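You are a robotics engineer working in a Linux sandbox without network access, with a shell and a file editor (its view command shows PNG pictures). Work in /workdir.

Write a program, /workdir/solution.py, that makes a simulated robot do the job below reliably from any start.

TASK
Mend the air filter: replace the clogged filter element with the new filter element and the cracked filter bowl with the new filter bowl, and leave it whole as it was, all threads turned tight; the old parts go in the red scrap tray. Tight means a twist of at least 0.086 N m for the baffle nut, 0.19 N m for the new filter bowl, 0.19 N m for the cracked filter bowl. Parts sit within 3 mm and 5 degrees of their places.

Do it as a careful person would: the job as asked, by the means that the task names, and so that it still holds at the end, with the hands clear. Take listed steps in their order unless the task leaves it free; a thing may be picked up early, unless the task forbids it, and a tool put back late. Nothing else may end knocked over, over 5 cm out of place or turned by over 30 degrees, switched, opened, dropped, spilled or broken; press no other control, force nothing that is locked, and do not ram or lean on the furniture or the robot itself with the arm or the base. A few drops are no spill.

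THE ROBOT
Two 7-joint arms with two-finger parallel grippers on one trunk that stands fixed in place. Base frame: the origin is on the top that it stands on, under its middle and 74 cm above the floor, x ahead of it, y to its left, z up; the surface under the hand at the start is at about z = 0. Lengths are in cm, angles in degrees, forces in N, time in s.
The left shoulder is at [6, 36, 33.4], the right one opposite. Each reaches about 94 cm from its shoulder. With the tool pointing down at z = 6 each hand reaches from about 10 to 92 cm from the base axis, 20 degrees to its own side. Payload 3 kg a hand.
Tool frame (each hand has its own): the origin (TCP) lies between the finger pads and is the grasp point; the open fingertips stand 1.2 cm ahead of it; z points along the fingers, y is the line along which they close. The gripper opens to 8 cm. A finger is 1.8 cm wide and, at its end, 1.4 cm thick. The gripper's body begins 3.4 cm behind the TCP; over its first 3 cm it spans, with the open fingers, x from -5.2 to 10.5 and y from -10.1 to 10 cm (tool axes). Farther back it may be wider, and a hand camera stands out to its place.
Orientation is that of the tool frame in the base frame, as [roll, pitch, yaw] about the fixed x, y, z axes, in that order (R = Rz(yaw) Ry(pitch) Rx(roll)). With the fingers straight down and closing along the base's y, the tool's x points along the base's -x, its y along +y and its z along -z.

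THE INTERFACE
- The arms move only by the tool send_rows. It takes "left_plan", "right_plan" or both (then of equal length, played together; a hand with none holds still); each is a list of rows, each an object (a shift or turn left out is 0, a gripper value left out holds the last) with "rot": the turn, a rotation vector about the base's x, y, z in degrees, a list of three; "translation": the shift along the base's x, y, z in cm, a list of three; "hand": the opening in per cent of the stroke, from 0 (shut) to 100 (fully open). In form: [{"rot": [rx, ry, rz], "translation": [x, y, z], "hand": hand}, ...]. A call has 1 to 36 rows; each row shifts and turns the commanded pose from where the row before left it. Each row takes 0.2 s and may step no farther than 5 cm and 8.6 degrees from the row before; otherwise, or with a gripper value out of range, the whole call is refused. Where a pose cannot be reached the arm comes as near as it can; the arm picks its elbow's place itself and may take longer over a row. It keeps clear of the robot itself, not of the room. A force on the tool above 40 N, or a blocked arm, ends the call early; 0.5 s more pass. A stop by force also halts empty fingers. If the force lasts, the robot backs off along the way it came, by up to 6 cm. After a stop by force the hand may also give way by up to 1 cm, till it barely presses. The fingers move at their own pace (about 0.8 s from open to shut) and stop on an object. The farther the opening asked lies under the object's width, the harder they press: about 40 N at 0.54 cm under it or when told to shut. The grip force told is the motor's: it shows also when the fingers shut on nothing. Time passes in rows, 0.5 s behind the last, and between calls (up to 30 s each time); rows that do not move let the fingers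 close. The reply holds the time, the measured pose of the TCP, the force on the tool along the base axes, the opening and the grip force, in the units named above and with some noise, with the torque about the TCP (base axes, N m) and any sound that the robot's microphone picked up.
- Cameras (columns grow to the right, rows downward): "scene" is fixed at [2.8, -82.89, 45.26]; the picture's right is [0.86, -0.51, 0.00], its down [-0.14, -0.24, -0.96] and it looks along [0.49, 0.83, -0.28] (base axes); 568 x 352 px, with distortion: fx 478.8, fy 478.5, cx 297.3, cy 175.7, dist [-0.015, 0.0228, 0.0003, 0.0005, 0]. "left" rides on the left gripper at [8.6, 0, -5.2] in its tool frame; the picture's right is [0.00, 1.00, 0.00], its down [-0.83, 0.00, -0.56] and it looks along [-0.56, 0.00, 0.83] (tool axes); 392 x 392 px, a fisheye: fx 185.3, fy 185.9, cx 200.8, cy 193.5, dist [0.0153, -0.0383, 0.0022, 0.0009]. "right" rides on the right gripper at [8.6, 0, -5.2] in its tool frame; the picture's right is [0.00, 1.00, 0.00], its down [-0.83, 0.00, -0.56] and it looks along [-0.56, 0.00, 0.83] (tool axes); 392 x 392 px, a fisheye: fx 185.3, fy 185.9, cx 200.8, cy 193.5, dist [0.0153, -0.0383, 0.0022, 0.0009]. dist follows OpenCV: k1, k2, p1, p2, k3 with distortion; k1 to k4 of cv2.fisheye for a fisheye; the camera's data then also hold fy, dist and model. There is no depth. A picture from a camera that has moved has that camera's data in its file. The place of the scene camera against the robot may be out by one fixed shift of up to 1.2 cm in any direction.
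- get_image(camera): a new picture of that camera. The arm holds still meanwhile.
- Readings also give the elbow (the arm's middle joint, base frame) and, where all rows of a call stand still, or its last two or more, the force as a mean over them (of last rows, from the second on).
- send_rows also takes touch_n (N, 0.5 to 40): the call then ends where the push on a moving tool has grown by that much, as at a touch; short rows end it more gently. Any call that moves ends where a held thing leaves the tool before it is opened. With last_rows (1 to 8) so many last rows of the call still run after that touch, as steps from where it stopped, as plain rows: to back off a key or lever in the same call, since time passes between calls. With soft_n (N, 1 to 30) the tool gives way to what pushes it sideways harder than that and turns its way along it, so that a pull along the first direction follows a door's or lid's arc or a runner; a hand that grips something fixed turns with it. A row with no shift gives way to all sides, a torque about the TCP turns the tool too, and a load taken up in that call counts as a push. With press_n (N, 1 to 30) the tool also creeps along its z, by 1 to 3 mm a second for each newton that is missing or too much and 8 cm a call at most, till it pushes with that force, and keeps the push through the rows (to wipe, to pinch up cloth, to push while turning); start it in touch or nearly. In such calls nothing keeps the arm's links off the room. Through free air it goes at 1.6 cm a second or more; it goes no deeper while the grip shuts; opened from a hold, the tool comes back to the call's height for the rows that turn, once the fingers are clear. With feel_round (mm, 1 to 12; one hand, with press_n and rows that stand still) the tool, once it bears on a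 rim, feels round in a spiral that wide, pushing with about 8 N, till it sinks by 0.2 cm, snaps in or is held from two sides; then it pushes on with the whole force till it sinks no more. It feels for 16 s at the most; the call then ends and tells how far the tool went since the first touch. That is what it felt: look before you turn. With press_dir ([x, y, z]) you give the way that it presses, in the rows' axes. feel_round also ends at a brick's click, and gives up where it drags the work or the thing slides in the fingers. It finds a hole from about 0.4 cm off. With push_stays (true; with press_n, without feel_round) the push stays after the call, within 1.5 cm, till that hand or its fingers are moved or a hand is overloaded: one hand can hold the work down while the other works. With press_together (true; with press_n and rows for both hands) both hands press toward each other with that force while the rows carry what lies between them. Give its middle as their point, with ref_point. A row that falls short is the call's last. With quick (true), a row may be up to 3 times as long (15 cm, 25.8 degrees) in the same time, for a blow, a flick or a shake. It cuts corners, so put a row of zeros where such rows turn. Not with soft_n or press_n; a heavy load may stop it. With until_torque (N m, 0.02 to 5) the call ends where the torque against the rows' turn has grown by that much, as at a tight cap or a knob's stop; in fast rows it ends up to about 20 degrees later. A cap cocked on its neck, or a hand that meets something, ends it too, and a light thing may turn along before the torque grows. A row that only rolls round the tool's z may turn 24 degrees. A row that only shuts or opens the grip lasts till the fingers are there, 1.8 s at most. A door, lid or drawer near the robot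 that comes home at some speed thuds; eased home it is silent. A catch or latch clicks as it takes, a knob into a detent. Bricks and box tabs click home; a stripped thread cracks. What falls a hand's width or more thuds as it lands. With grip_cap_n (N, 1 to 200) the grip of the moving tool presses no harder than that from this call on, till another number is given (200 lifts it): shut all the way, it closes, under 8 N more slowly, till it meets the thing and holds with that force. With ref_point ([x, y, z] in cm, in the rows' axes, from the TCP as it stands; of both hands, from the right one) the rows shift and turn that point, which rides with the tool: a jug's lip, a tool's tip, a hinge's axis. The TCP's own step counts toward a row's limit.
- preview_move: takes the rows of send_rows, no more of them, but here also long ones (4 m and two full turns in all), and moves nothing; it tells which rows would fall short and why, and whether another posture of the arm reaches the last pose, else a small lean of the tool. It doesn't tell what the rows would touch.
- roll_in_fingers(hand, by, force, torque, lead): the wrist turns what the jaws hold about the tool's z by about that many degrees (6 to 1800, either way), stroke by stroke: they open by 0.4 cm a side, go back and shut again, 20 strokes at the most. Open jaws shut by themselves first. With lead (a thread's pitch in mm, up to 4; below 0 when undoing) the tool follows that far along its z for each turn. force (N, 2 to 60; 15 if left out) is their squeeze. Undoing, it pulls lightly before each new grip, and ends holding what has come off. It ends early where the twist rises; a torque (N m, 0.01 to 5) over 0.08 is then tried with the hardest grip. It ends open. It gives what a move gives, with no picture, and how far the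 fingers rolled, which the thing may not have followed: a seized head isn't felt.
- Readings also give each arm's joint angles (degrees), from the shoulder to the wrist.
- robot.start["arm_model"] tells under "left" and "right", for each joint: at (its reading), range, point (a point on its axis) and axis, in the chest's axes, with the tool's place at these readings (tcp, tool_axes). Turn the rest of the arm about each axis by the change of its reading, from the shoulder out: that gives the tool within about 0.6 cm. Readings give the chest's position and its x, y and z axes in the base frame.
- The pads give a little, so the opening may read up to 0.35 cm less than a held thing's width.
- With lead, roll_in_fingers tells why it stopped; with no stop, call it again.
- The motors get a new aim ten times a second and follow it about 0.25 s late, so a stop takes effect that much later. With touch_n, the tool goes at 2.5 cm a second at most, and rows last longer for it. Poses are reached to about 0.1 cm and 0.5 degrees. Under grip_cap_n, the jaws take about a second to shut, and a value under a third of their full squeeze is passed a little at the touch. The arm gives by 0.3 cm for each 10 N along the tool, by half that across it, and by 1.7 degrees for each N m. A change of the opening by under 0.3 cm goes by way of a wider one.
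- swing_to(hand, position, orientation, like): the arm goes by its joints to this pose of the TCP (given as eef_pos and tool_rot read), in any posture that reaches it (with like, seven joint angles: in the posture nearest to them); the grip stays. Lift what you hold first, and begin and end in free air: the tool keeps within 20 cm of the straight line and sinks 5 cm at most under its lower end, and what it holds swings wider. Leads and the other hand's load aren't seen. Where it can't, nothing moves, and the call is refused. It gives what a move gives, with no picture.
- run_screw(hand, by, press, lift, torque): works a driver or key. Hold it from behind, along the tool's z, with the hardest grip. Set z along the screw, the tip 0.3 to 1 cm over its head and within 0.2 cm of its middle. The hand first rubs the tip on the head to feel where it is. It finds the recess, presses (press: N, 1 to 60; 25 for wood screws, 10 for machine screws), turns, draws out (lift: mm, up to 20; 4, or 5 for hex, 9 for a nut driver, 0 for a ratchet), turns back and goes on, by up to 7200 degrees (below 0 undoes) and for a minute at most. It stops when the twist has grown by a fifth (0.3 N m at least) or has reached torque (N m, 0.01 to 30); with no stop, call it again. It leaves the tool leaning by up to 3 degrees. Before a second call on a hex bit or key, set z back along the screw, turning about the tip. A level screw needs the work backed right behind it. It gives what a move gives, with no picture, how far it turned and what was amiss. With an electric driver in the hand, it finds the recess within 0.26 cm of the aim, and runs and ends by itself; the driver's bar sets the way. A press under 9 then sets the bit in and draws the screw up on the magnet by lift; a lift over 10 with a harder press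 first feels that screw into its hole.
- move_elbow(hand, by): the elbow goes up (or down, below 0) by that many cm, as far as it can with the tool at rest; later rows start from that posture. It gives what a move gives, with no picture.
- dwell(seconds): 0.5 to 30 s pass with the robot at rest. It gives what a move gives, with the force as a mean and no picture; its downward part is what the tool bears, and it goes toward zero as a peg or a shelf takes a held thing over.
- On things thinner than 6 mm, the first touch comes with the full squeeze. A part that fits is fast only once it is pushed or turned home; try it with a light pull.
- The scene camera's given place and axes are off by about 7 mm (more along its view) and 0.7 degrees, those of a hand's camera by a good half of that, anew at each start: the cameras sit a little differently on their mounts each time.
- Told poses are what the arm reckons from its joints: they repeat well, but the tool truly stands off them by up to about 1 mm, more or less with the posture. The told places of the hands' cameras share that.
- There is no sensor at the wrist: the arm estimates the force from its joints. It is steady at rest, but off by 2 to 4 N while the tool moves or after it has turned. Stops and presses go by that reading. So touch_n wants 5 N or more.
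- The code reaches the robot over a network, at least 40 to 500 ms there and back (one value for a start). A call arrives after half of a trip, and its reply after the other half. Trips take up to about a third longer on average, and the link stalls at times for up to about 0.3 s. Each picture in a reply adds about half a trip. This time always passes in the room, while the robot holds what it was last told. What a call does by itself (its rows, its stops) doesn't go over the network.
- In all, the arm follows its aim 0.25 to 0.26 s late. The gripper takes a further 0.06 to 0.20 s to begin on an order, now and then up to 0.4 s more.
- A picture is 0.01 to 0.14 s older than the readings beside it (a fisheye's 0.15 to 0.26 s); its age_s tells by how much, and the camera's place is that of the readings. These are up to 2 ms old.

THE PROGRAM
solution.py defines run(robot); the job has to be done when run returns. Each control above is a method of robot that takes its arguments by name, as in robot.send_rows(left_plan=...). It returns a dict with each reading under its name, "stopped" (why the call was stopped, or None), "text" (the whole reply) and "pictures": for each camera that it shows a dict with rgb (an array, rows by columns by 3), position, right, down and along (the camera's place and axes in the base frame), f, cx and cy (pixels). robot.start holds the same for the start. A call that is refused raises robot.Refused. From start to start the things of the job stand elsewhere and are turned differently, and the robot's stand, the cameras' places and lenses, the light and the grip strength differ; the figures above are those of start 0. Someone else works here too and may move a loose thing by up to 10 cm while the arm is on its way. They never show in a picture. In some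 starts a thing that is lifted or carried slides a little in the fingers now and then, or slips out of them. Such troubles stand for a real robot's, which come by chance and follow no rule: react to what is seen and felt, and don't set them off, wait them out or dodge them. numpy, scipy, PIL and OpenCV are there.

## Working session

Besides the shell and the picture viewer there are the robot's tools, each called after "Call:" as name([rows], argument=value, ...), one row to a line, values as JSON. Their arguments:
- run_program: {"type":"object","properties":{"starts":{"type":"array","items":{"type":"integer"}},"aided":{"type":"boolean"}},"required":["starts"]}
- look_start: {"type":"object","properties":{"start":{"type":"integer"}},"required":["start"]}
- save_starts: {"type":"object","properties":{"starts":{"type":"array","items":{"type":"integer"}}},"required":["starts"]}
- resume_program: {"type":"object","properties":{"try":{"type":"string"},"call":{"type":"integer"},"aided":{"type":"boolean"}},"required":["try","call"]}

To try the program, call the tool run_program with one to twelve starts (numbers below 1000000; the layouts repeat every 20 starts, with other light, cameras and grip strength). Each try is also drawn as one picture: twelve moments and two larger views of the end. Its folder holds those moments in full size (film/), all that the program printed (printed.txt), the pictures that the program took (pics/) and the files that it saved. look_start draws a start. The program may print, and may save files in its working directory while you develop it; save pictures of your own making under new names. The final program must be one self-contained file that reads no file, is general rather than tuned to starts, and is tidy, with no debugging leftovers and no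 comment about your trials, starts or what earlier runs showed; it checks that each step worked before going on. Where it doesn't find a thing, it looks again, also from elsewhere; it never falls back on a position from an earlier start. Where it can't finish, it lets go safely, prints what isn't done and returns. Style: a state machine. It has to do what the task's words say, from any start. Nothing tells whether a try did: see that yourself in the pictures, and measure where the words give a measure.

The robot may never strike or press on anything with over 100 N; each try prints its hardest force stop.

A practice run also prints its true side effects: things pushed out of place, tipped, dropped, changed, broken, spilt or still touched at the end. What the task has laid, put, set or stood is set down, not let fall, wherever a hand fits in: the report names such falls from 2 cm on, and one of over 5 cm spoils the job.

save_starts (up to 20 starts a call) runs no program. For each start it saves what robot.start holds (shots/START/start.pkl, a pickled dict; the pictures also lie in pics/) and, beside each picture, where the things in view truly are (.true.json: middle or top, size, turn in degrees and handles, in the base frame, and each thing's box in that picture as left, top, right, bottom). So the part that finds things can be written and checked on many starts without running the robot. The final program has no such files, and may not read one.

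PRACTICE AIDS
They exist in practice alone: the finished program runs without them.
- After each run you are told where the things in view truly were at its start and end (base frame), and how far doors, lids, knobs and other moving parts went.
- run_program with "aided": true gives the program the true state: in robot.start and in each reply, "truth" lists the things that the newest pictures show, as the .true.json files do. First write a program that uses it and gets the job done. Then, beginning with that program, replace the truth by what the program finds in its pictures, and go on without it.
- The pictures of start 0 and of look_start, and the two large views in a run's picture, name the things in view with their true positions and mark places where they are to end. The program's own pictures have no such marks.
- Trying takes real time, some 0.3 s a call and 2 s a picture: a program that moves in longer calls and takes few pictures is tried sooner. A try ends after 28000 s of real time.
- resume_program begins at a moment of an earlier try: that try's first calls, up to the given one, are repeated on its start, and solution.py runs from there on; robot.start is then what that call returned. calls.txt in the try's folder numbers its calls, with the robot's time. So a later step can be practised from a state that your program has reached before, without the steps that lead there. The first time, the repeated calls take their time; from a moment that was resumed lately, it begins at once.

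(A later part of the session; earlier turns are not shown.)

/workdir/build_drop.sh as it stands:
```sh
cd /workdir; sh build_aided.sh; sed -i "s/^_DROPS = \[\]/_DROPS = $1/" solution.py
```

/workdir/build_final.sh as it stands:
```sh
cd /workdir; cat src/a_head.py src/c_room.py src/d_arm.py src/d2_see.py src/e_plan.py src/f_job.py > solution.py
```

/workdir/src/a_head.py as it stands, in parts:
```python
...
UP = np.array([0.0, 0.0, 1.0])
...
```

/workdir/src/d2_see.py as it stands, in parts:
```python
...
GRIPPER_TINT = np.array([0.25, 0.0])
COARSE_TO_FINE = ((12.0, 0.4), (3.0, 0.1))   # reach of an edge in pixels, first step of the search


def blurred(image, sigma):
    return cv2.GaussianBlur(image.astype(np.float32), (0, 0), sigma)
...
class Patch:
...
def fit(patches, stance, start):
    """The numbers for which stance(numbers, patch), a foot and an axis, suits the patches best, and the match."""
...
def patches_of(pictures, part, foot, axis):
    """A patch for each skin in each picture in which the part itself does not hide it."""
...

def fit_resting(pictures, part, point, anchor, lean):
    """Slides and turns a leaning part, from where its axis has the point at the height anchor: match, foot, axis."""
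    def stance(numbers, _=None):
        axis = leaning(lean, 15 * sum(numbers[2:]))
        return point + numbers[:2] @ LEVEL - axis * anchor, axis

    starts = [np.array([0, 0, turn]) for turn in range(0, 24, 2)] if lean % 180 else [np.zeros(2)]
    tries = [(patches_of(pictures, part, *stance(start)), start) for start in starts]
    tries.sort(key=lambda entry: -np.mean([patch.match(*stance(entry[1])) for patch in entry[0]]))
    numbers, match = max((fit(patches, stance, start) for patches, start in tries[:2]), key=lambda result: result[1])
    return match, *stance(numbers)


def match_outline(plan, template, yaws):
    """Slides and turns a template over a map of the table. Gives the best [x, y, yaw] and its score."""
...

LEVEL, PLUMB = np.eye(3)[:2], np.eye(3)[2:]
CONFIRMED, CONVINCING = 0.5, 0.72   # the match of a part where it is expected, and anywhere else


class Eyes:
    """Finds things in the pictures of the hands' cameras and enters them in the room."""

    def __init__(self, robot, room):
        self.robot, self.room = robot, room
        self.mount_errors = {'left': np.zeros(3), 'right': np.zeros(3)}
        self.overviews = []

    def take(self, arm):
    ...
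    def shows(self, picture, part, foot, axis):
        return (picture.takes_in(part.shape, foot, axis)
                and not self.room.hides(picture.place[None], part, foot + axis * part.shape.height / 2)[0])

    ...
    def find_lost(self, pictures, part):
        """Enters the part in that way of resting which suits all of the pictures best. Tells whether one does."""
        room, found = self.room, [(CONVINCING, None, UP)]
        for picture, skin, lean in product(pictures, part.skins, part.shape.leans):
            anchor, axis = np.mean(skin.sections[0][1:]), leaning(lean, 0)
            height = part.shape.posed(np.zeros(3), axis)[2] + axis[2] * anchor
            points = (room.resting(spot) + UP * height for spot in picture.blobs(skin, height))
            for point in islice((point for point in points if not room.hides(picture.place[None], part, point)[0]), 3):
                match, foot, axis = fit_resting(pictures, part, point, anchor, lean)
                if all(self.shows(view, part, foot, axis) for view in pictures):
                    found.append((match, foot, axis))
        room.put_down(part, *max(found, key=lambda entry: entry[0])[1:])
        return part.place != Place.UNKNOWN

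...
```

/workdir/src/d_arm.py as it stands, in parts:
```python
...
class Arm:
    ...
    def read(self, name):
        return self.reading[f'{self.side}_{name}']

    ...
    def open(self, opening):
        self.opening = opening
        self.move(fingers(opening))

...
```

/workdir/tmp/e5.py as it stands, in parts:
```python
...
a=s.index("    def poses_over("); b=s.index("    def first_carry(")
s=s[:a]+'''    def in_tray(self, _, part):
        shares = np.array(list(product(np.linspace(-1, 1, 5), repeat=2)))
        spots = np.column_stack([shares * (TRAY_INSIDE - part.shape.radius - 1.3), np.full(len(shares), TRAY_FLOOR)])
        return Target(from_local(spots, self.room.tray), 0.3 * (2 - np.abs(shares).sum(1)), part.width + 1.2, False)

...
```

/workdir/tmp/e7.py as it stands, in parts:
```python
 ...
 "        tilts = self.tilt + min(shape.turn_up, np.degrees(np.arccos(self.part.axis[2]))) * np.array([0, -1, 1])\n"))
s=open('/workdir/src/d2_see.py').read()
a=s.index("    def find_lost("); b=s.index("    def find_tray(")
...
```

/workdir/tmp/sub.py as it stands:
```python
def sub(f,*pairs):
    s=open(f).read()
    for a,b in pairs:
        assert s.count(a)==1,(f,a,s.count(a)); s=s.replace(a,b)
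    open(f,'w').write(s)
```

```bash
cd /workdir; cat src/z_dev.py tmp/t1.py tmp/show.sh tmp/sub.py tmp/pk.py
```

```text
# ---- development wrapper
import pickle as _pickle, time as _time, builtins as _b, sys as _sys
_DROPS = []
_LOG = open('log.txt', 'w')
def log(*a):
    _b.print(*a, file=_LOG, flush=True)
def print(*a):
    _b.print(*a); log(*a)
    if a[0] == 'Trouble:' and _R.prev: log(f'      previews {_R.prev} failed {_R.fail}: {_R.why}')
class _Log:
    def __init__(s, robot):
        s.r = robot; s.start = robot.start; s.Refused = robot.Refused; s.n = 0; s.k = 0; s.last = robot.start; s.prev = 0; s.fail = 0; s.side = 'right'; s.job = None; s.why = ''; s.T = {}
    def __getattr__(s, name):
        def f(**k):
            if name == 'send_rows' and s.armed: s.drop(k)
            r = getattr(s.r, name)(**k); s.n += 1
            if name == 'preview_move':
                s.prev += 1
                if 'every row is in reach' not in r:
                    s.fail += 1; s.why = r['text'][-170:].replace('\n', ' ')
                return r
            if s.prev:
                if s.fail: log(f'      previews {s.prev} failed {s.fail}: {s.why}')
                s.prev = s.fail = 0
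            if name == 'get_image':
                s.k += 1
                room = s.job.room; ld = s.job.arm.load; part = s.job.part
                tag = _sys._getframe(3).f_code.co_name.replace('_g', '') if _sys._getframe(2).f_code.co_name == '_g' else _sys._getframe(2).f_code.co_name
                state = dict(filter=room.filter, tray=room.tray, leaflet=room.leaflet, parts={p.name: (p.place.name, p.foot, p.axis) for p in room.parts}, load=ld and (ld.part.name, ld.foot, ld.axis), side=s.job.arm.side, opening=s.job.arm.opening, mount=getattr(s.job.eyes, 'mount_errors', None))
                _pickle.dump(dict(pictures=r['pictures'], truth=r.get('truth'), tag=tag + ' ' + part.name, state=state, reading={a: b for a, b in s.last.items() if a not in ('pictures', 'text', 'arm_model')}), open(f'p{s.k:03d}.pkl', 'wb'))
                s.T = {t['name']: t for t in r.get('truth') or []}
                log(f'{s.n:4d} PIC p{s.k:03d} {tag}', s.truth(part, ld))
                return r
            s.last = r
            h = k.get('hand') or ('left' if 'left_plan' in k else 'right' if 'right_plan' in k else s.side); s.side = h
            plan = k.get(h + '_plan', [])
            opts = {a: b for a, b in k.items() if 'plan' not in a and name != 'swing_to'}
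            extra = {a: b for a, b in r.items() if not a.startswith(('left_', 'right_', 'chest', 'pic', 'text', 'truth', 'time', 'stopped', 'left j', 'right j', 'stops so', 'head'))}
            e = r[h + '_tool_rot']
            line = [f"{s.n:4d} {r['time']:6.1f} {h[0]} n{len(plan)}", r[h + '_eef_pos'], 'yaw %.0f tilt %.0f' % ((e[2] % 360) - 180, e[1]), 'F', r[h + '_force'], 'Tz', r[h + '_wrist_torque'][2], 'w', r[h + '_width'], r[h + '_finger_force'], opts or '', ('STOP ' + r['stopped']) if r['stopped'] else '', extra or '']
            odd = (r['stopped'] and 'changed by' not in r['stopped'] and 'twist' not in r['stopped']) or any(a not in ('fingers rolled', 'strokes') for a in extra)
            (print if odd else log)(*line)
            return r
        return f
    armed = False; lifts = None; rng = None
    def lifted(s, part):
        if not _DROPS: return
        if s.rng is None:
            s.rng = np.random.default_rng(int(s.start['pictures']['scene']['rgb'].sum())); s.lifts = {}
            s.todo = [_DROPS[s.rng.integers(len(_DROPS))]]
        s.lifts[part.name] = s.lifts.get(part.name, 0) + 1
        s.armed = (part.name, s.lifts[part.name]) in s.todo
    def drop(s, k):
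        plan = k[s.job.arm.side + '_plan']
        if len(plan) > 5 and s.job.arm.load and 'touch_n' not in k:
            s.armed = False; j = int(s.rng.integers(0, max(len(plan) - 6, 1))); w = s.job.arm.load.part.width
            plan[j] = dict(plan[j], hand=(w + 0.6) / .08); plan[j + 4] = dict(plan[j + 4], hand=0)
            print('#DROP', s.job.part.name, j, len(plan))
    def foot(s, part):
        t = s.T.get(part.name)
        return t and np.array([*t['centre'][:2], t['foot_top_z'][0]])
    def truth(s, part, ld):
        t = s.T.get(part.name); out = ''
        if t:
            out = f" {t['centre']} tilt {t['tilt']} z {t['foot_top_z']}"
            if ld:
                arm = s.job.arm
                off = arm.orientation.inv().apply(np.array(t['centre']) - arm.position) - (ld.foot + ld.axis * ld.part.shape.height / 2)
                out += ' INHAND %s' % np.round(off, 2)
                if np.abs(off).max() > 0.25 or t['tilt'] > 1: print(f'#SLID p{s.k:03d}', part.name, np.round(off, 2), t['tilt'])
        return out
def _trace(name):
    f = getattr(Job, name)
    def g(self, *a, **k):
        log('==', name, self.part.name if self.agenda else '', 'cpu %.0f' % _time.process_time())
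        if name in ('search', 'give_up'): _b.print(name, end=' ')
        return f(self, *a, **k)
    setattr(Job, name, g)
for _s in State:
    if _s not in (State.DONE, State.NEXT_STEP): _trace(_s.name.lower())
def _watch(name):
    f = getattr(Eyes, name)
    def _g(self, arm, *a):
        out = f(self, arm, *a); part = _R.job.part
        errs = {p.name: np.round(p.foot - _R.foot(p), 2) for p in self.room.parts if p.place in (Place.TABLE, Place.TRAY) and p.name in _R.T}
        log('      ->', name, out if not isinstance(out, float) else round(out, 2), errs.get(part.name, ''), self.mount_errors[arm.side] if name == 'calibrate' else '')
        if name == 'look' and out: _b.print('moved', end=' ')
        if name == 'height_above': _b.print('h' + ('%.2f' % out if out is not None else '?'), end=' ')
        if name == 'look':
            for n, e in errs.items():
                if np.abs(e).max() > (0.45 if a and a[0].name == n else 1.5): print(f'#OFF p{_R.k:03d}', n, e)
        return out
    setattr(Eyes, name, _g)
for _n in ('look', 'height_above', 'is_between_fingers', 'calibrate', 'survey'): _watch(_n)
_fl = Eyes.find_lost
def _find_lost(self, pictures, part):
    out = _fl(self, pictures, part); t = _R.T.get(part.name)
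    txt = 'none' if not out else 'lean%.0f' % np.degrees(np.arccos(part.axis[2])) + ' %s' % np.round(part.middle[:2], 1)
    log('      -> find_lost', len(pictures), txt, np.round(part.axis, 2))
    if len(pictures) > 1: _b.print('found', txt, '(true %s %s)' % (t['tilt'], t['centre']) if t else '', end=' ')
    return out
Eyes.find_lost = _find_lost
_l = Job.lift
def _lift(self, part):
    _b.print('^%s' % (part.name[:1] + part.name.split()[-1][:1]) + ('L' if self.arm.side == 'left' else '') + ('(%.0f)' % self.arm.aim[4] if abs(self.arm.aim[4]) > 2 else ''), end=' '); _l(self, part); _R.lifted(part)
Job.lift = _lift
def run(robot):
    np.set_printoptions(precision=2, suppress=True)
    global _R
    _R = r = _Log(robot); r.job = Job(r); r.job.run()
exec(open('/workdir/tmp/ev.py').read())
def room_of(d):
    r=Room(); s=d['state']; r.filter,r.tray,r.leaflet=s['filter'],s['tray'],s['leaflet']; r.far_edge=r.filter[0]+40
    for p in r.parts:
        pl,p.foot,p.axis=s['parts'][p.name]; p.place=Place[pl]
    return r
def ld(f):
    st=pickle.load(open(f,'rb'))['state']; return load(f,st['mount'][st['side']])
def trial(files,name,verbose=True):
    L=[ld(f) for f in files]; d=L[-1][0]; r=room_of(d); e=Eyes(None,r); part=[p for p in r.parts if p.name==name][0]; part.place=Place.UNKNOWN
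    res=[]
    g=globals(); orig=g['fit_resting']
    def spy(*a):
        o=orig(*a); res.append((round(o[0],2),a[4],tuple(np.round(o[1]+o[2]*part.shape.height/2,1)[:2].tolist()),round(np.degrees(np.arctan2(o[2][1],o[2][0]))),[round(float(p.match(*o[1:])),2) for p in patches_of(a[0],part,*o[1:])], all(e.shows(v,part,*o[1:]) for v in a[0]))); return o
    g['fit_resting']=spy; t=time.time(); out=e.find_lost([l[1] for l in L],part); g['fit_resting']=orig
    T=[t for t in d['truth'] if t['name']==name]
    print([f[-12:-4] for f in files],'%.1fs'%(time.time()-t),'truth',T and (T[0]['centre'],T[0]['tilt']),'->',out and ('lean %.0f'%np.degrees(np.arccos(part.axis[2])),part.middle))
    if verbose:
        seen=set()
        for x in sorted(res,key=lambda x:-x[0]):
            key=(x[1],round(x[2][0]/3),round(x[2][1]/3))
            if key not in seen and len(seen)<verbose: print('     ',*x); seen.add(key)
if __name__=='__main__':
  for s,sets in ((197,([26,27],[28],[30])),(199,([27,28],[29],[36])),(182,([24],[25],[33],[37,38]))):
    for fs in sets: trial([f'runs/026_start{s}/p0{k}.pkl' for k in fs],'new filter bowl',3)
cut -c1-${2:-170} $1/log.txt | sed "s/{'grip_cap_n': /cap/; s/{'touch_n': 8.0}/T/; s/STOP stopped in row.*changed.*/TOUCH/" | awk '{printf "%s%s", ($1=="off"?" ":"\n"), $0}' | sed 's/  */ /g; s/,//g'
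def sub(f,*pairs):
    s=open(f).read()
    for a,b in pairs:
        assert s.count(a)==1,(f,a,s.count(a)); s=s.replace(a,b)
    open(f,'w').write(s)
import sys, pickle, numpy as np, cv2
out, scale, cols = sys.argv[1], float(sys.argv[2]), int(sys.argv[3])
ims=[]
for f in sys.argv[4:]:
    d=pickle.load(open(f,'rb')); im=np.ascontiguousarray(list(d['pictures'].values())[0]['rgb'][...,::-1])
    im=cv2.resize(im,None,fx=scale,fy=scale,interpolation=cv2.INTER_CUBIC)
    cv2.putText(im,f.split('start')[-1],(3,12),0,0.45,(0,255,255),1); ims.append(im)
while len(ims)%cols: ims.append(ims[0]*0)
cv2.imwrite(out,np.vstack([np.hstack(ims[i:i+cols]) for i in range(0,len(ims),cols)]))
```

```bash
cd /workdir; sh build_final.sh; python3 -c "import solution"; wc solution.py; cp -r src old/src_ctx5; cat tmp/ev.py | head -40
```

```text
 1496  8125 71926 solution.py
import sys, pickle, glob, numpy as np, time
src=''.join(open(f'/workdir/src/{n}.py').read() for n in ('a_head','c_room','d_arm','d2_see'))
exec(src)
np.set_printoptions(precision=2,suppress=True,linewidth=200)
class A(Arm):
    def __init__(s,d): s.side=d['state']['side']; s.reading=d['reading']
def load(f,off=None):
    d=pickle.load(open(f,'rb')); return d,Picture(list(d['pictures'].values())[0],A(d),np.zeros(3) if off is None else off)
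def tfoot(d,n):
    t=[t for t in d['truth'] if t['name']==n]
    return np.array([*t[0]['centre'][:2],t[0]['foot_top_z'][0]]) if t else None
RUNS=sorted(glob.glob('/workdir/runs/02[12]_*'))
```

Call:
run_program(starts=[200,204,208,211,214,218])

```text
start 200: the program ran to its end; ended at 727 s after 216 calls; force stops 0; side effects: none; picture: runs/027_start200/film.png
truly, at the start (base frame, cm): new filter element middle [50.5, 12.0, 1.6], turned 72.0 degrees; new filter bowl middle [23.9, -2.9, 4.3], turned 43.0 degrees; cracked filter bowl middle [32.0, 16.0, 13.3], turned -90.0 degrees; red scrap tray top [32.0, -15.0, 0.4], turned -90.0 degrees; leaflet middle [65.7, 12.3, 13.3], turned -88.0 degrees
truly, at the end (base frame, cm): new filter element middle [32.0, 16.0, 12.0], turned 147.0 degrees; baffle nut middle [32.0, 16.0, 14.4], turned -9.0 degrees; new filter bowl middle [32.0, 16.0, 13.3], turned 13.0 degrees; clogged filter element middle [31.8, -12.4, 2.0], turned -90.0 degrees; cracked filter bowl middle [34.4, -18.5, 4.7], turned 1.0 degrees; red scrap tray top [32.0, -15.0, 0.4], turned -90.0 degrees; red scrap tray middle [32.0, -15.0, 1.3], turned -90.0 degrees
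The filter is mended.

start 204: the program ran to its end; ended at 544 s after 200 calls; force stops 0; side effects: none; picture: runs/027_start204/film.png
truly, at the start (base frame, cm): new filter element middle [29.9, 24.0, 1.6], turned 100.0 degrees; new filter bowl middle [21.4, 9.2, 4.3], turned 14.0 degrees; cracked filter bowl middle [17.0, 21.0, 13.3], turned -90.0 degrees; red scrap tray top [19.3, -3.4, 0.4], turned 14.0 degrees; leaflet middle [46.9, 32.3, 13.3], turned -95.0 degrees
truly, at the end (base frame, cm): new filter element middle [17.0, 21.0, 12.0], turned -140.0 degrees; baffle nut middle [17.0, 21.0, 14.4], turned 177.0 degrees; new filter bowl middle [17.0, 21.0, 13.3], turned -118.0 degrees; clogged filter element middle [19.7, -5.6, 2.0], turned -60.0 degrees; cracked filter bowl middle [21.9, -0.5, 4.7], turned 2.0 degrees; red scrap tray top [19.3, -3.4, 0.4], turned 14.0 degrees; red scrap tray middle [19.3, -3.4, 1.3], turned 14.0 degrees
The filter is mended.

start 208: the program ran to its end; ended at 598 s after 228 calls; force stops 0; side effects: none; picture: runs/027_start208/film.png
truly, at the start (base frame, cm): new filter element middle [9.3, 1.1, 1.6], turned 29.0 degrees; new filter bowl middle [32.4, -0.2, 4.3], turned 167.0 degrees; cracked filter bowl middle [17.0, 16.0, 13.3], turned -90.0 degrees; red scrap tray top [17.0, -15.0, 0.4], turned -90.0 degrees; leaflet middle [47.4, 24.0, 13.3], turned -92.0 degrees
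truly, at the end (base frame, cm): new filter element middle [17.0, 16.0, 12.0], turned 29.0 degrees; baffle nut middle [17.0, 16.0, 14.4], turned -8.0 degrees; new filter bowl middle [17.0, 16.0, 13.3], turned -175.0 degrees; clogged filter element middle [16.8, -12.8, 2.0], turned -90.0 degrees; cracked filter bowl middle [19.5, -16.8, 4.7], turned -4.0 degrees; red scrap tray top [17.0, -15.0, 0.4], turned -90.0 degrees; red scrap tray middle [17.0, -15.0, 1.3], turned -90.0 degrees; leaflet middle [47.4, 24.0, 13.3], turned -92.0 degrees
Trouble: the cracked filter bowl has left the fingers
The filter is mended.

start 211: the program ran to its end; ended at 632 s after 233 calls; force stops 0; side effects: none; picture: runs/027_start211/film.png
truly, at the start (base frame, cm): new filter element middle [31.5, 7.6, 1.6], turned -15.0 degrees; new filter bowl middle [12.5, 10.0, 4.3], turned -5.0 degrees; cracked filter bowl middle [22.0, 6.0, 13.3], turned -90.0 degrees; red scrap tray top [22.0, -25.0, 0.4], turned -90.0 degrees; leaflet middle [49.7, -2.9, 13.3], turned -97.0 degrees; red scrap tray middle [22.0, -25.0, 1.3], turned -90.0 degrees
truly, at the end (base frame, cm): new filter element middle [22.0, 6.0, 12.0], turned -105.0 degrees; baffle nut middle [22.0, 6.0, 14.4], turned -34.0 degrees; new filter bowl middle [22.0, 6.0, 13.3], turned -17.0 degrees; clogged filter element middle [21.6, -23.0, 2.0], turned -90.0 degrees; cracked filter bowl middle [22.6, -27.6, 4.7], turned -29.0 degrees; red scrap tray top [22.0, -25.0, 0.4], turned -90.0 degrees; leaflet middle [49.7, -2.9, 13.3], turned -97.0 degrees; red scrap tray middle [22.0, -25.0, 1.3], turned -90.0 degrees
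The filter is mended.

start 214: the program ran to its end; ended at 695 s after 300 calls; force stops 0; side effects: none; picture: runs/027_start214/film.png
truly, at the start (base frame, cm): new filter element middle [1.5, 10.1, 1.6], turned 51.0 degrees; new filter bowl middle [18.1, -2.0, 4.3], turned 71.0 degrees; cracked filter bowl middle [17.0, 11.0, 13.3], turned -90.0 degrees; red scrap tray top [17.0, -20.0, 0.4], turned -90.0 degrees; leaflet middle [45.0, 14.6, 13.3], turned -79.0 degrees
truly, at the end (base frame, cm): new filter element middle [17.0, 11.0, 12.0], turned 111.0 degrees; baffle nut middle [17.0, 11.0, 14.4], turned -11.0 degrees; new filter bowl middle [17.0, 11.0, 13.3], turned 27.0 degrees; clogged filter element middle [16.7, -16.0, 2.0], turned -90.0 degrees; cracked filter bowl middle [15.2, -22.4, 4.7], turned 98.0 degrees; red scrap tray top [17.0, -20.0, 0.4], turned -90.0 degrees; leaflet middle [45.0, 14.6, 13.3], turned -79.0 degrees; red scrap tray middle [17.0, -20.0, 1.3], turned -90.0 degrees
Trouble: the cracked filter bowl has left the fingers
Trouble: the arm was stopped on its way
The filter is mended.

start 218: the program ran to its end; ended at 561 s after 217 calls; force stops 0; side effects: none; picture: runs/027_start218/film.png
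truly, at the start (base frame, cm): new filter element middle [26.4, -4.1, 1.6], turned 177.0 degrees; new filter bowl middle [9.0, 4.6, 4.3], turned 130.0 degrees; cracked filter bowl middle [22.0, 11.0, 13.3], turned -90.0 degrees; red scrap tray top [22.0, -20.0, 0.4], turned -90.0 degrees; leaflet middle [47.9, 22.6, 13.3], turned -93.0 degrees
truly, at the end (base frame, cm): new filter element middle [22.0, 11.0, 12.0], turned 176.0 degrees; baffle nut middle [22.0, 11.0, 14.4], turned -13.0 degrees; new filter bowl middle [22.0, 11.0, 13.3], turned -32.0 degrees; clogged filter element middle [23.6, -16.0, 2.0], turned -105.0 degrees; cracked filter bowl middle [20.6, -22.1, 4.7], turned 1.0 degrees; red scrap tray top [22.0, -20.0, 0.4], turned -90.0 degrees; red scrap tray middle [22.0, -20.0, 1.3], turned -90.0 degrees; leaflet middle [47.9, 22.6, 13.3], turned -93.0 degrees
The filter is mended.
```

```bash
cd /workdir; ls runs/027_start214; cut -c1-150 runs/027_start214/calls.txt | sed -n 30,140p | awk '{printf "%s | ", $0} END {print ""}' | cut -c1-6000; cat runs/027_start214/printed.txt
```

```text
calls.txt
film
film.png
pics
printed.txt
solution.py
30 59.0 s send_rows | 31 62.7 s send_rows | 32 68.4 s send_rows | 33 74.2 s send_rows | 34 80.0 s send_rows | 35 81.1 s send_rows | 36 87.2 s send_rows | 37 88.4 s send_rows | 38 89.7 s send_rows | 39 91.0 s send_rows | 40 91.4 s preview_move | 41 92.3 s send_rows | 42 93.8 s send_rows | 43 94.7 s send_rows | 44 95.0 s get_image | 45 95.8 s get_image | 46 96.2 s preview_move | 47 102.6 s send_rows | 48 102.8 s get_image | 49 103.2 s preview_move | 50 105.1 s send_rows | 51 105.3 s get_image | 52 105.8 s preview_move | 53 110.9 s send_rows | 54 111.1 s get_image | 55 111.6 s preview_move | 56 114.5 s send_rows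 | 57 114.7 s get_image | 58 115.2 s preview_move | 59 117.9 s send_rows | 60 118.1 s get_image | 61 118.5 s preview_move | 62 121.3 s send_rows | 63 121.5 s get_image | 64 121.9 s preview_move | 65 125.4 s send_rows | 66 125.6 s get_image | 67 126.0 s preview_move | 68 130.0 s send_rows | 69 130.2 s get_image | 70 130.6 s preview_move | 71 132.9 s send_rows | 72 133.2 s get_image | 73 134.9 s preview_move | 74 135.2 s preview_move | 75 136.7 s send_rows | 76 140.2 s send_rows | 77 142.5 s send_rows | 78 143.8 s send_rows | 79 145.0 s send_rows | 80 145.4 s preview_move | 81 149.0 s send_rows | 82 149.2 s get_image | 83 151.8 s send_rows | 84 154.5 s send_rows | 85 155.9 s send_rows | 86 157.1 s send_rows | 87 157.3 s get_image | 88 160.4 s send_rows | 89 160.6 s preview_move | 90 164.3 s send_rows | 91 165.6 s send_rows | 92 167.5 s send_rows | 93 171.2 s send_rows | 94 177.4 s send_rows | 95 182.9 s send_rows | 96 188.6 s send_rows | 97 194.4 s send_rows | 98 200.2 s send_rows | 99 205.9 s send_rows | 100 211.6 s send_rows | 101 217.3 s send_rows | 102 218.5 s send_rows | 103 224.4 s send_rows | 104 225.5 s send_rows | 105 232.1 s send_rows | 106 233.2 s send_rows | 107 239.5 s send_rows | 108 240.7 s send_rows | 109 246.8 s send_rows | 110 247.9 s send_rows | 111 249.2 s send_rows | 112 250.2 s send_rows | 113 250.6 s preview_move | 114 255.1 s send_rows | 115 255.3 s get_image | 116 257.9 s send_rows | 117 260.5 s send_rows | 118 261.7 s send_rows | 119 263.1 s send_rows | 120 263.3 s get_image | 121 265.5 s preview_move | 122 265.7 s preview_move | 123 270.6 s send_rows | 124 274.3 s send_rows | 125 277.4 s send_rows | 126 278.8 s send_rows | 127 279.9 s send_rows | 128 280.2 s preview_move | 129 283.4 s send_rows | 130 283.6 s get_image | 131 286.4 s send_rows | 132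 289.2 s send_rows | 133 290.3 s send_rows | 134 291.6 s send_rows | 135 291.8 s get_image | 136 293.9 s preview_move | 137 298.8 s send_rows | 138 303.5 s send_rows | 139 309.4 s swing_to | 140 311.9 s swing_to | 
Trouble: the cracked filter bowl has left the fingers
Trouble: the arm was stopped on its way
The filter is mended.
```

View /workdir/runs/027_start214/film.png

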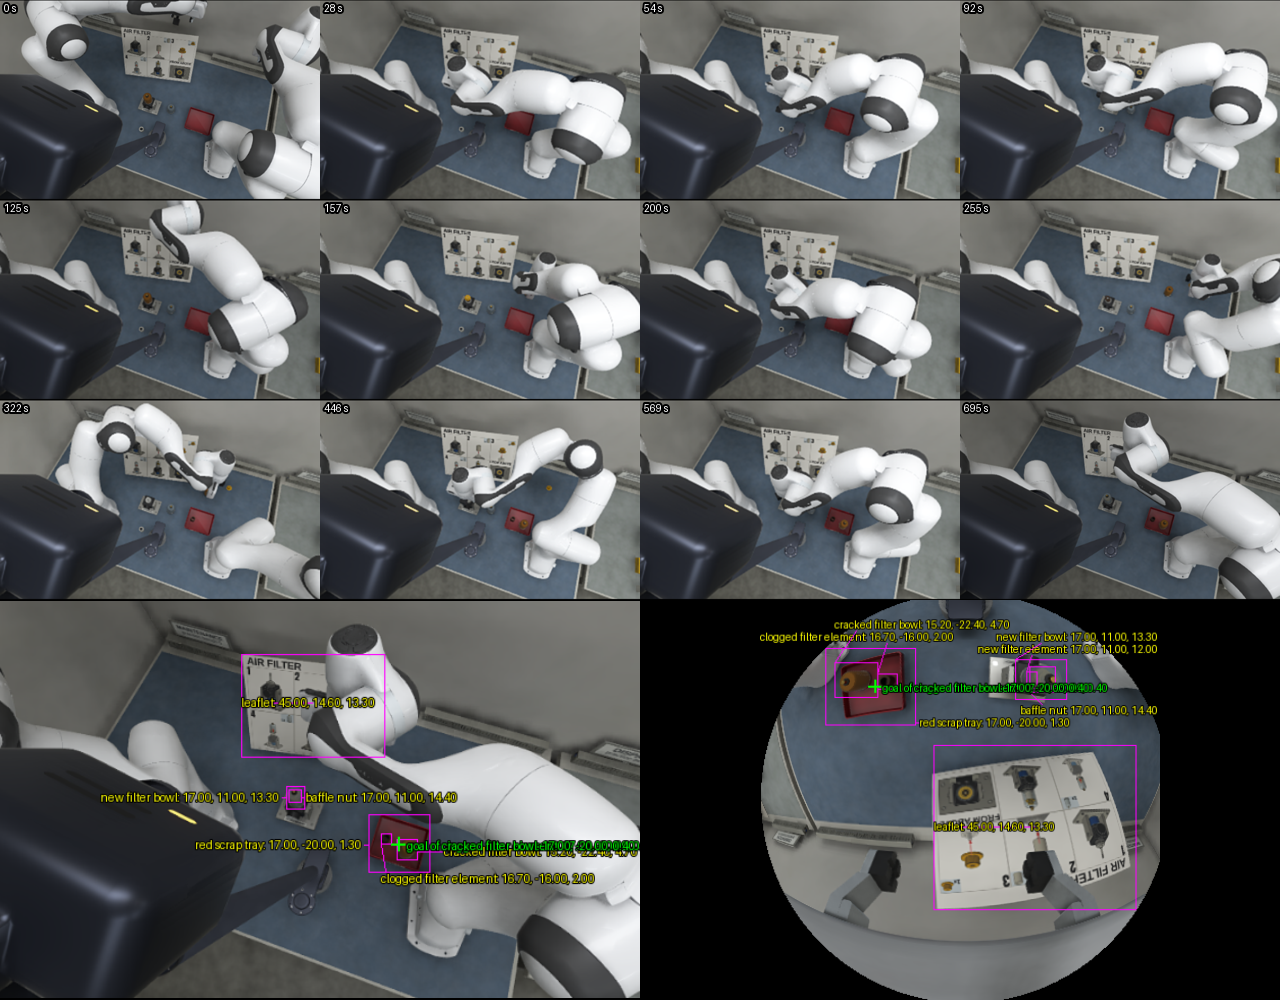

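```bash
cd /workdir; cat > tmp/e8.py <<'EOF'
exec(open('/workdir/tmp/sub.py').read())
sub('src/d2_see.py',
('''def fit_resting(pictures, part, point, anchor, lean):
    """Slides and turns a leaning part, from where its axis has the point at the height anchor: match, foot, axis."""
''','''def evidence(patches, foot, axis):
    """How much speaks for the part being there: each patch counts for or against."""
    return sum(patch.match(foot, axis) - CONFIRMED for patch in patches)


def fit_resting(pictures, part, point, anchor, lean):
    """Slides and turns a leaning part, from where its axis has the point at the height anchor.

    Gives the evidence, the foot and the axis for each fit that convinces.
    """
'''),
('''    tries.sort(key=lambda entry: -np.mean([patch.match(*stance(entry[1])) for patch in entry[0]]))
    numbers, match = max((fit(patches, stance, start) for patches, start in tries[:2]), key=lambda result: result[1])
    return match, *stance(numbers)
''','''    tries.sort(key=lambda entry: -evidence(entry[0], *stance(entry[1])))
    for patches, start in tries[:2]:
        numbers, match = fit(patches, stance, start)
        if match > CONVINCING:
            yield evidence(patches, *stance(numbers)), *stance(numbers)
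'''),
('''        room, found = self.room, [(CONVINCING, None, UP)]
''','''        room, found = self.room, [(0.0, None, UP)]
'''),
('''                match, foot, axis = fit_resting(pictures, part, point, anchor, lean)
                if all(self.shows(view, part, foot, axis) for view in pictures):
                    found.append((match, foot, axis))
''','''                found += [(weight, *stance) for weight, *stance in fit_resting(pictures, part, point, anchor, lean)
                          if all(self.shows(view, part, *stance) for view in pictures)]
'''),
('''LEVEL, PLUMB = np.eye(3)[:2], np.eye(3)[2:]
CONFIRMED, CONVINCING = 0.5, 0.72   # the match of a part where it is expected, and anywhere else


class Eyes''','''class Eyes'''),
('''   # reach of an edge in pixels, first step of the search
''','''   # reach of an edge in pixels, first step of the search
CONFIRMED, CONVINCING = 0.5, 0.72            # the match of a part where it is expected, and anywhere else
LEVEL, PLUMB = np.eye(3)[:2], np.eye(3)[2:]
'''))
sub('tmp/t1.py',
('''        o=orig(*a); res.append(''','''      for o in orig(*a): res.append('''),
("for v in a[0]))); return o","for v in a[0]))); yield o"))
EOF
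python3 tmp/e8.py; sed -i "s/key=(x\[1\],round(x\[2\]\[0\]\/3),round(x\[2\]\[1\]\/3))/key=(x[1],round(x[2][0]\/3),round(x[2][1]\/3),round(x[3]\/90))/" tmp/t1.py; sed -i "s/'new filter bowl',3)/'new filter bowl',4)/" tmp/t1.py; python3 tmp/t1.py
```

```text
['197/p026', '197/p027'] 9.0s truth ([28.5, -1.9, 2.2], 90) -> ('lean 90', array([28.55, -1.85,  2.2 ]))
      0.99 90 (28.6, -1.8) 83 [0.79, 0.85, 0.86] True
      0.64 90 (28.7, -0.7) 83 [0.85, 0.79] True
      0.61 110 (28.3, -3.5) -96 [0.8, 0.81] True
      0.6 110 (28.5, -2.0) 80 [0.75, 0.84] True
['197/p028'] 1.6s truth ([28.5, -1.9, 2.2], 90) -> ('lean 90', array([28.52, -1.75,  2.2 ]))
      0.3 90 (28.5, -1.7) 83 [0.8] True
      0.28 110 (28.6, -2.0) 86 [0.76] True
      0.26 110 (5.0, -2.2) -142 [0.76] False
      0.25 70 (6.2, -1.0) 38 [0.0, 0.75] False
['197/p030'] 1.7s truth ([28.5, -1.9, 2.2], 90) -> ('lean 90', array([28.56, -1.77,  2.2 ]))
      0.3 90 (28.6, -1.8) 82 [0.8] True
      0.3 110 (4.9, -2.1) -138 [0.8] False
      0.29 110 (28.6, -2.0) 85 [0.79] True
      0.27 70 (11.0, 36.0) 117 [0.77] False
['199/p027', '199/p028'] 8.0s truth ([33.7, 8.5, 2.2], 90) -> ('lean 90', array([33.61,  8.59,  2.2 ]))
      0.88 90 (33.6, 8.6) 80 [0.78, 0.81, 0.79] True
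      0.51 110 (33.7, 8.4) 84 [0.76, 0.73] True
['199/p029'] 1.2s truth ([33.7, 8.5, 2.2], 90) -> ('lean 90', array([33.68,  8.46,  2.2 ]))
      0.39 90 (33.7, 8.5) 80 [0.89] True
      0.37 110 (33.4, 8.4) 74 [0.87] True
      0.27 70 (11.0, 31.7) 52 [0.0, 0.77] False
      0.25 70 (60.1, 64.4) 115 [0.75] False
['199/p036'] 1.1s truth ([33.7, 8.5, 2.2], 90) -> ('lean 110', array([33.41,  7.63,  2.99]))
      0.4 110 (33.4, 7.6) 81 [0.9] True
      0.39 90 (33.6, 8.6) 80 [0.89] True
      0.34 70 (33.5, 7.7) 79 [0.84] True
['182/p024'] 2.1s truth ([14.2, -9.8, 4.3], 0) -> False
['182/p025'] 0.9s truth ([14.2, -9.8, 4.3], 0) -> ('lean 70', array([ 9.46, 28.67,  3.54]))
      0.37 110 (8.0, 27.9) -150 [0.0, 0.87] False
      0.34 70 (9.5, 28.7) 27 [0.0, 0.84] True
      0.26 90 (9.6, 30.0) 42 [0.72] False
      0.25 90 (7.8, 28.3) -136 [0.0, 0.74] False
['182/p033'] 1.0s truth ([27.6, -15.4, 3.9], 71) -> False
      0.35 90 (8.4, 28.9) -135 [0.0, 0.7] False
      0.33 110 (8.6, 28.4) -149 [0.0, 0.82] False
      0.32 70 (10.0, 29.3) 29 [0.0, 0.81] False
      0.27 90 (9.6, 30.1) 43 [0.7] False
['182/p037', '182/p038'] 8.4s truth ([27.6, -15.4, 3.9], 71) -> ('lean 70', array([ 27.53, -15.23,   3.94]))
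      1.17 70 (27.8, -15.3) 117 [0.94, 0.73, 0.75, 0.7] True
      0.49 90 (27.4, -14.5) 116 [0.77, -0.04, 0.72] True
```

```bash
cd /workdir; cat > tmp/e9.py <<'EOF'
exec(open('/workdir/tmp/sub.py').read())
sub('src/d2_see.py',
('''def evidence(patches, foot, axis):
    """How much speaks for the part being there: each patch counts for or against."""
    return sum(patch.match(foot, axis) - CONFIRMED for patch in patches)
''','''def evidence(pictures, part, foot, axis):
    """What each skin in each picture says for (above 0) or against the part being there."""
    return np.array([patch.match(foot, axis) - CONFIRMED for patch in patches_of(pictures, part, foot, axis)])
'''),
('''    Gives the evidence, the foot and the axis for each fit that convinces.
''','''    Gives the weight of the evidence, the foot and the axis for each fit that convinces.
'''),
('''    tries = [(patches_of(pictures, part, *stance(start)), start) for start in starts]
    tries.sort(key=lambda entry: -evidence(entry[0], *stance(entry[1])))
    for patches, start in tries[:2]:
        numbers, match = fit(patches, stance, start)
        if match > CONVINCING:
            yield evidence(patches, *stance(numbers)), *stance(numbers)
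''','''    for start in sorted(starts, key=lambda start: -evidence(pictures, part, *stance(start)).sum())[:2]:
        foot, axis = stance(fit(patches_of(pictures, part, *stance(start)), stance, start)[0])
        says = evidence(pictures, part, foot, axis)
        if says.mean() > CONVINCING - CONFIRMED:
            yield says.sum(), foot, axis
'''))
EOF
python3 tmp/e9.py; python3 tmp/t1.py; sh build_drop.sh "[('new filter bowl',1),('new filter element',1),('new filter bowl',1)]"
```

```text
['197/p026', '197/p027'] 9.6s truth ([28.5, -1.9, 2.2], 90) -> ('lean 90', array([28.55, -1.85,  2.2 ]))
      0.99 90 (28.6, -1.8) 83 [0.79, 0.85, 0.86] True
      0.64 90 (28.7, -0.7) 83 [0.85, 0.79] True
      0.61 110 (28.3, -3.5) -96 [0.8, 0.81] True
      0.6 110 (28.5, -2.0) 80 [0.75, 0.84] True
['197/p028'] 1.8s truth ([28.5, -1.9, 2.2], 90) -> ('lean 90', array([28.53, -1.75,  2.2 ]))
      0.3 90 (28.5, -1.7) 83 [0.8] True
      0.26 110 (28.6, -2.0) 86 [0.76] True
      0.26 110 (5.0, -2.2) -142 [0.76] False
      0.22 90 (28.8, 0.5) 83 [0.72] True
['197/p030'] 2.0s truth ([28.5, -1.9, 2.2], 90) -> ('lean 90', array([28.56, -1.77,  2.2 ]))
      0.31 90 (28.6, -1.8) 82 [0.81] True
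      0.3 110 (4.9, -2.1) -138 [0.8] False
      0.29 110 (28.6, -2.0) 85 [0.79] True
      0.27 70 (11.0, 36.0) 117 [0.77] False
['199/p027', '199/p028'] 7.9s truth ([33.7, 8.5, 2.2], 90) -> ('lean 90', array([33.61,  8.59,  2.2 ]))
      0.88 90 (33.6, 8.6) 80 [0.78, 0.81, 0.79] True
      0.51 110 (33.7, 8.5) 84 [0.77, 0.74] True
['199/p029'] 1.1s truth ([33.7, 8.5, 2.2], 90) -> ('lean 90', array([33.68,  8.46,  2.2 ]))
      0.39 90 (33.7, 8.5) 80 [0.89] True
      0.37 110 (33.4, 8.4) 74 [0.87] True
      0.25 70 (60.1, 64.4) 115 [0.75] False
      0.23 110 (10.9, 32.0) 66 [0.73] False
['199/p036'] 1.2s truth ([33.7, 8.5, 2.2], 90) -> ('lean 110', array([33.41,  7.63,  2.99]))
      0.4 110 (33.4, 7.6) 81 [0.9] True
      0.39 90 (33.6, 8.6) 80 [0.89] True
      0.34 70 (33.5, 7.7) 79 [0.84] True
['182/p024'] 2.1s truth ([14.2, -9.8, 4.3], 0) -> False
      0.32 110 (-15.4, 6.0) 139 [0.82] False
['182/p025'] 1.1s truth ([14.2, -9.8, 4.3], 0) -> False
      0.22 90 (9.6, 30.0) 42 [0.72] False
['182/p033'] 1.7s truth ([27.6, -15.4, 3.9], 71) -> False
['182/p037', '182/p038'] 7.3s truth ([27.6, -15.4, 3.9], 71) -> ('lean 70', array([ 27.53, -15.23,   3.94]))
      1.17 70 (27.5, -15.2) 112 [0.98, 0.77, 0.72, 0.71] True
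```

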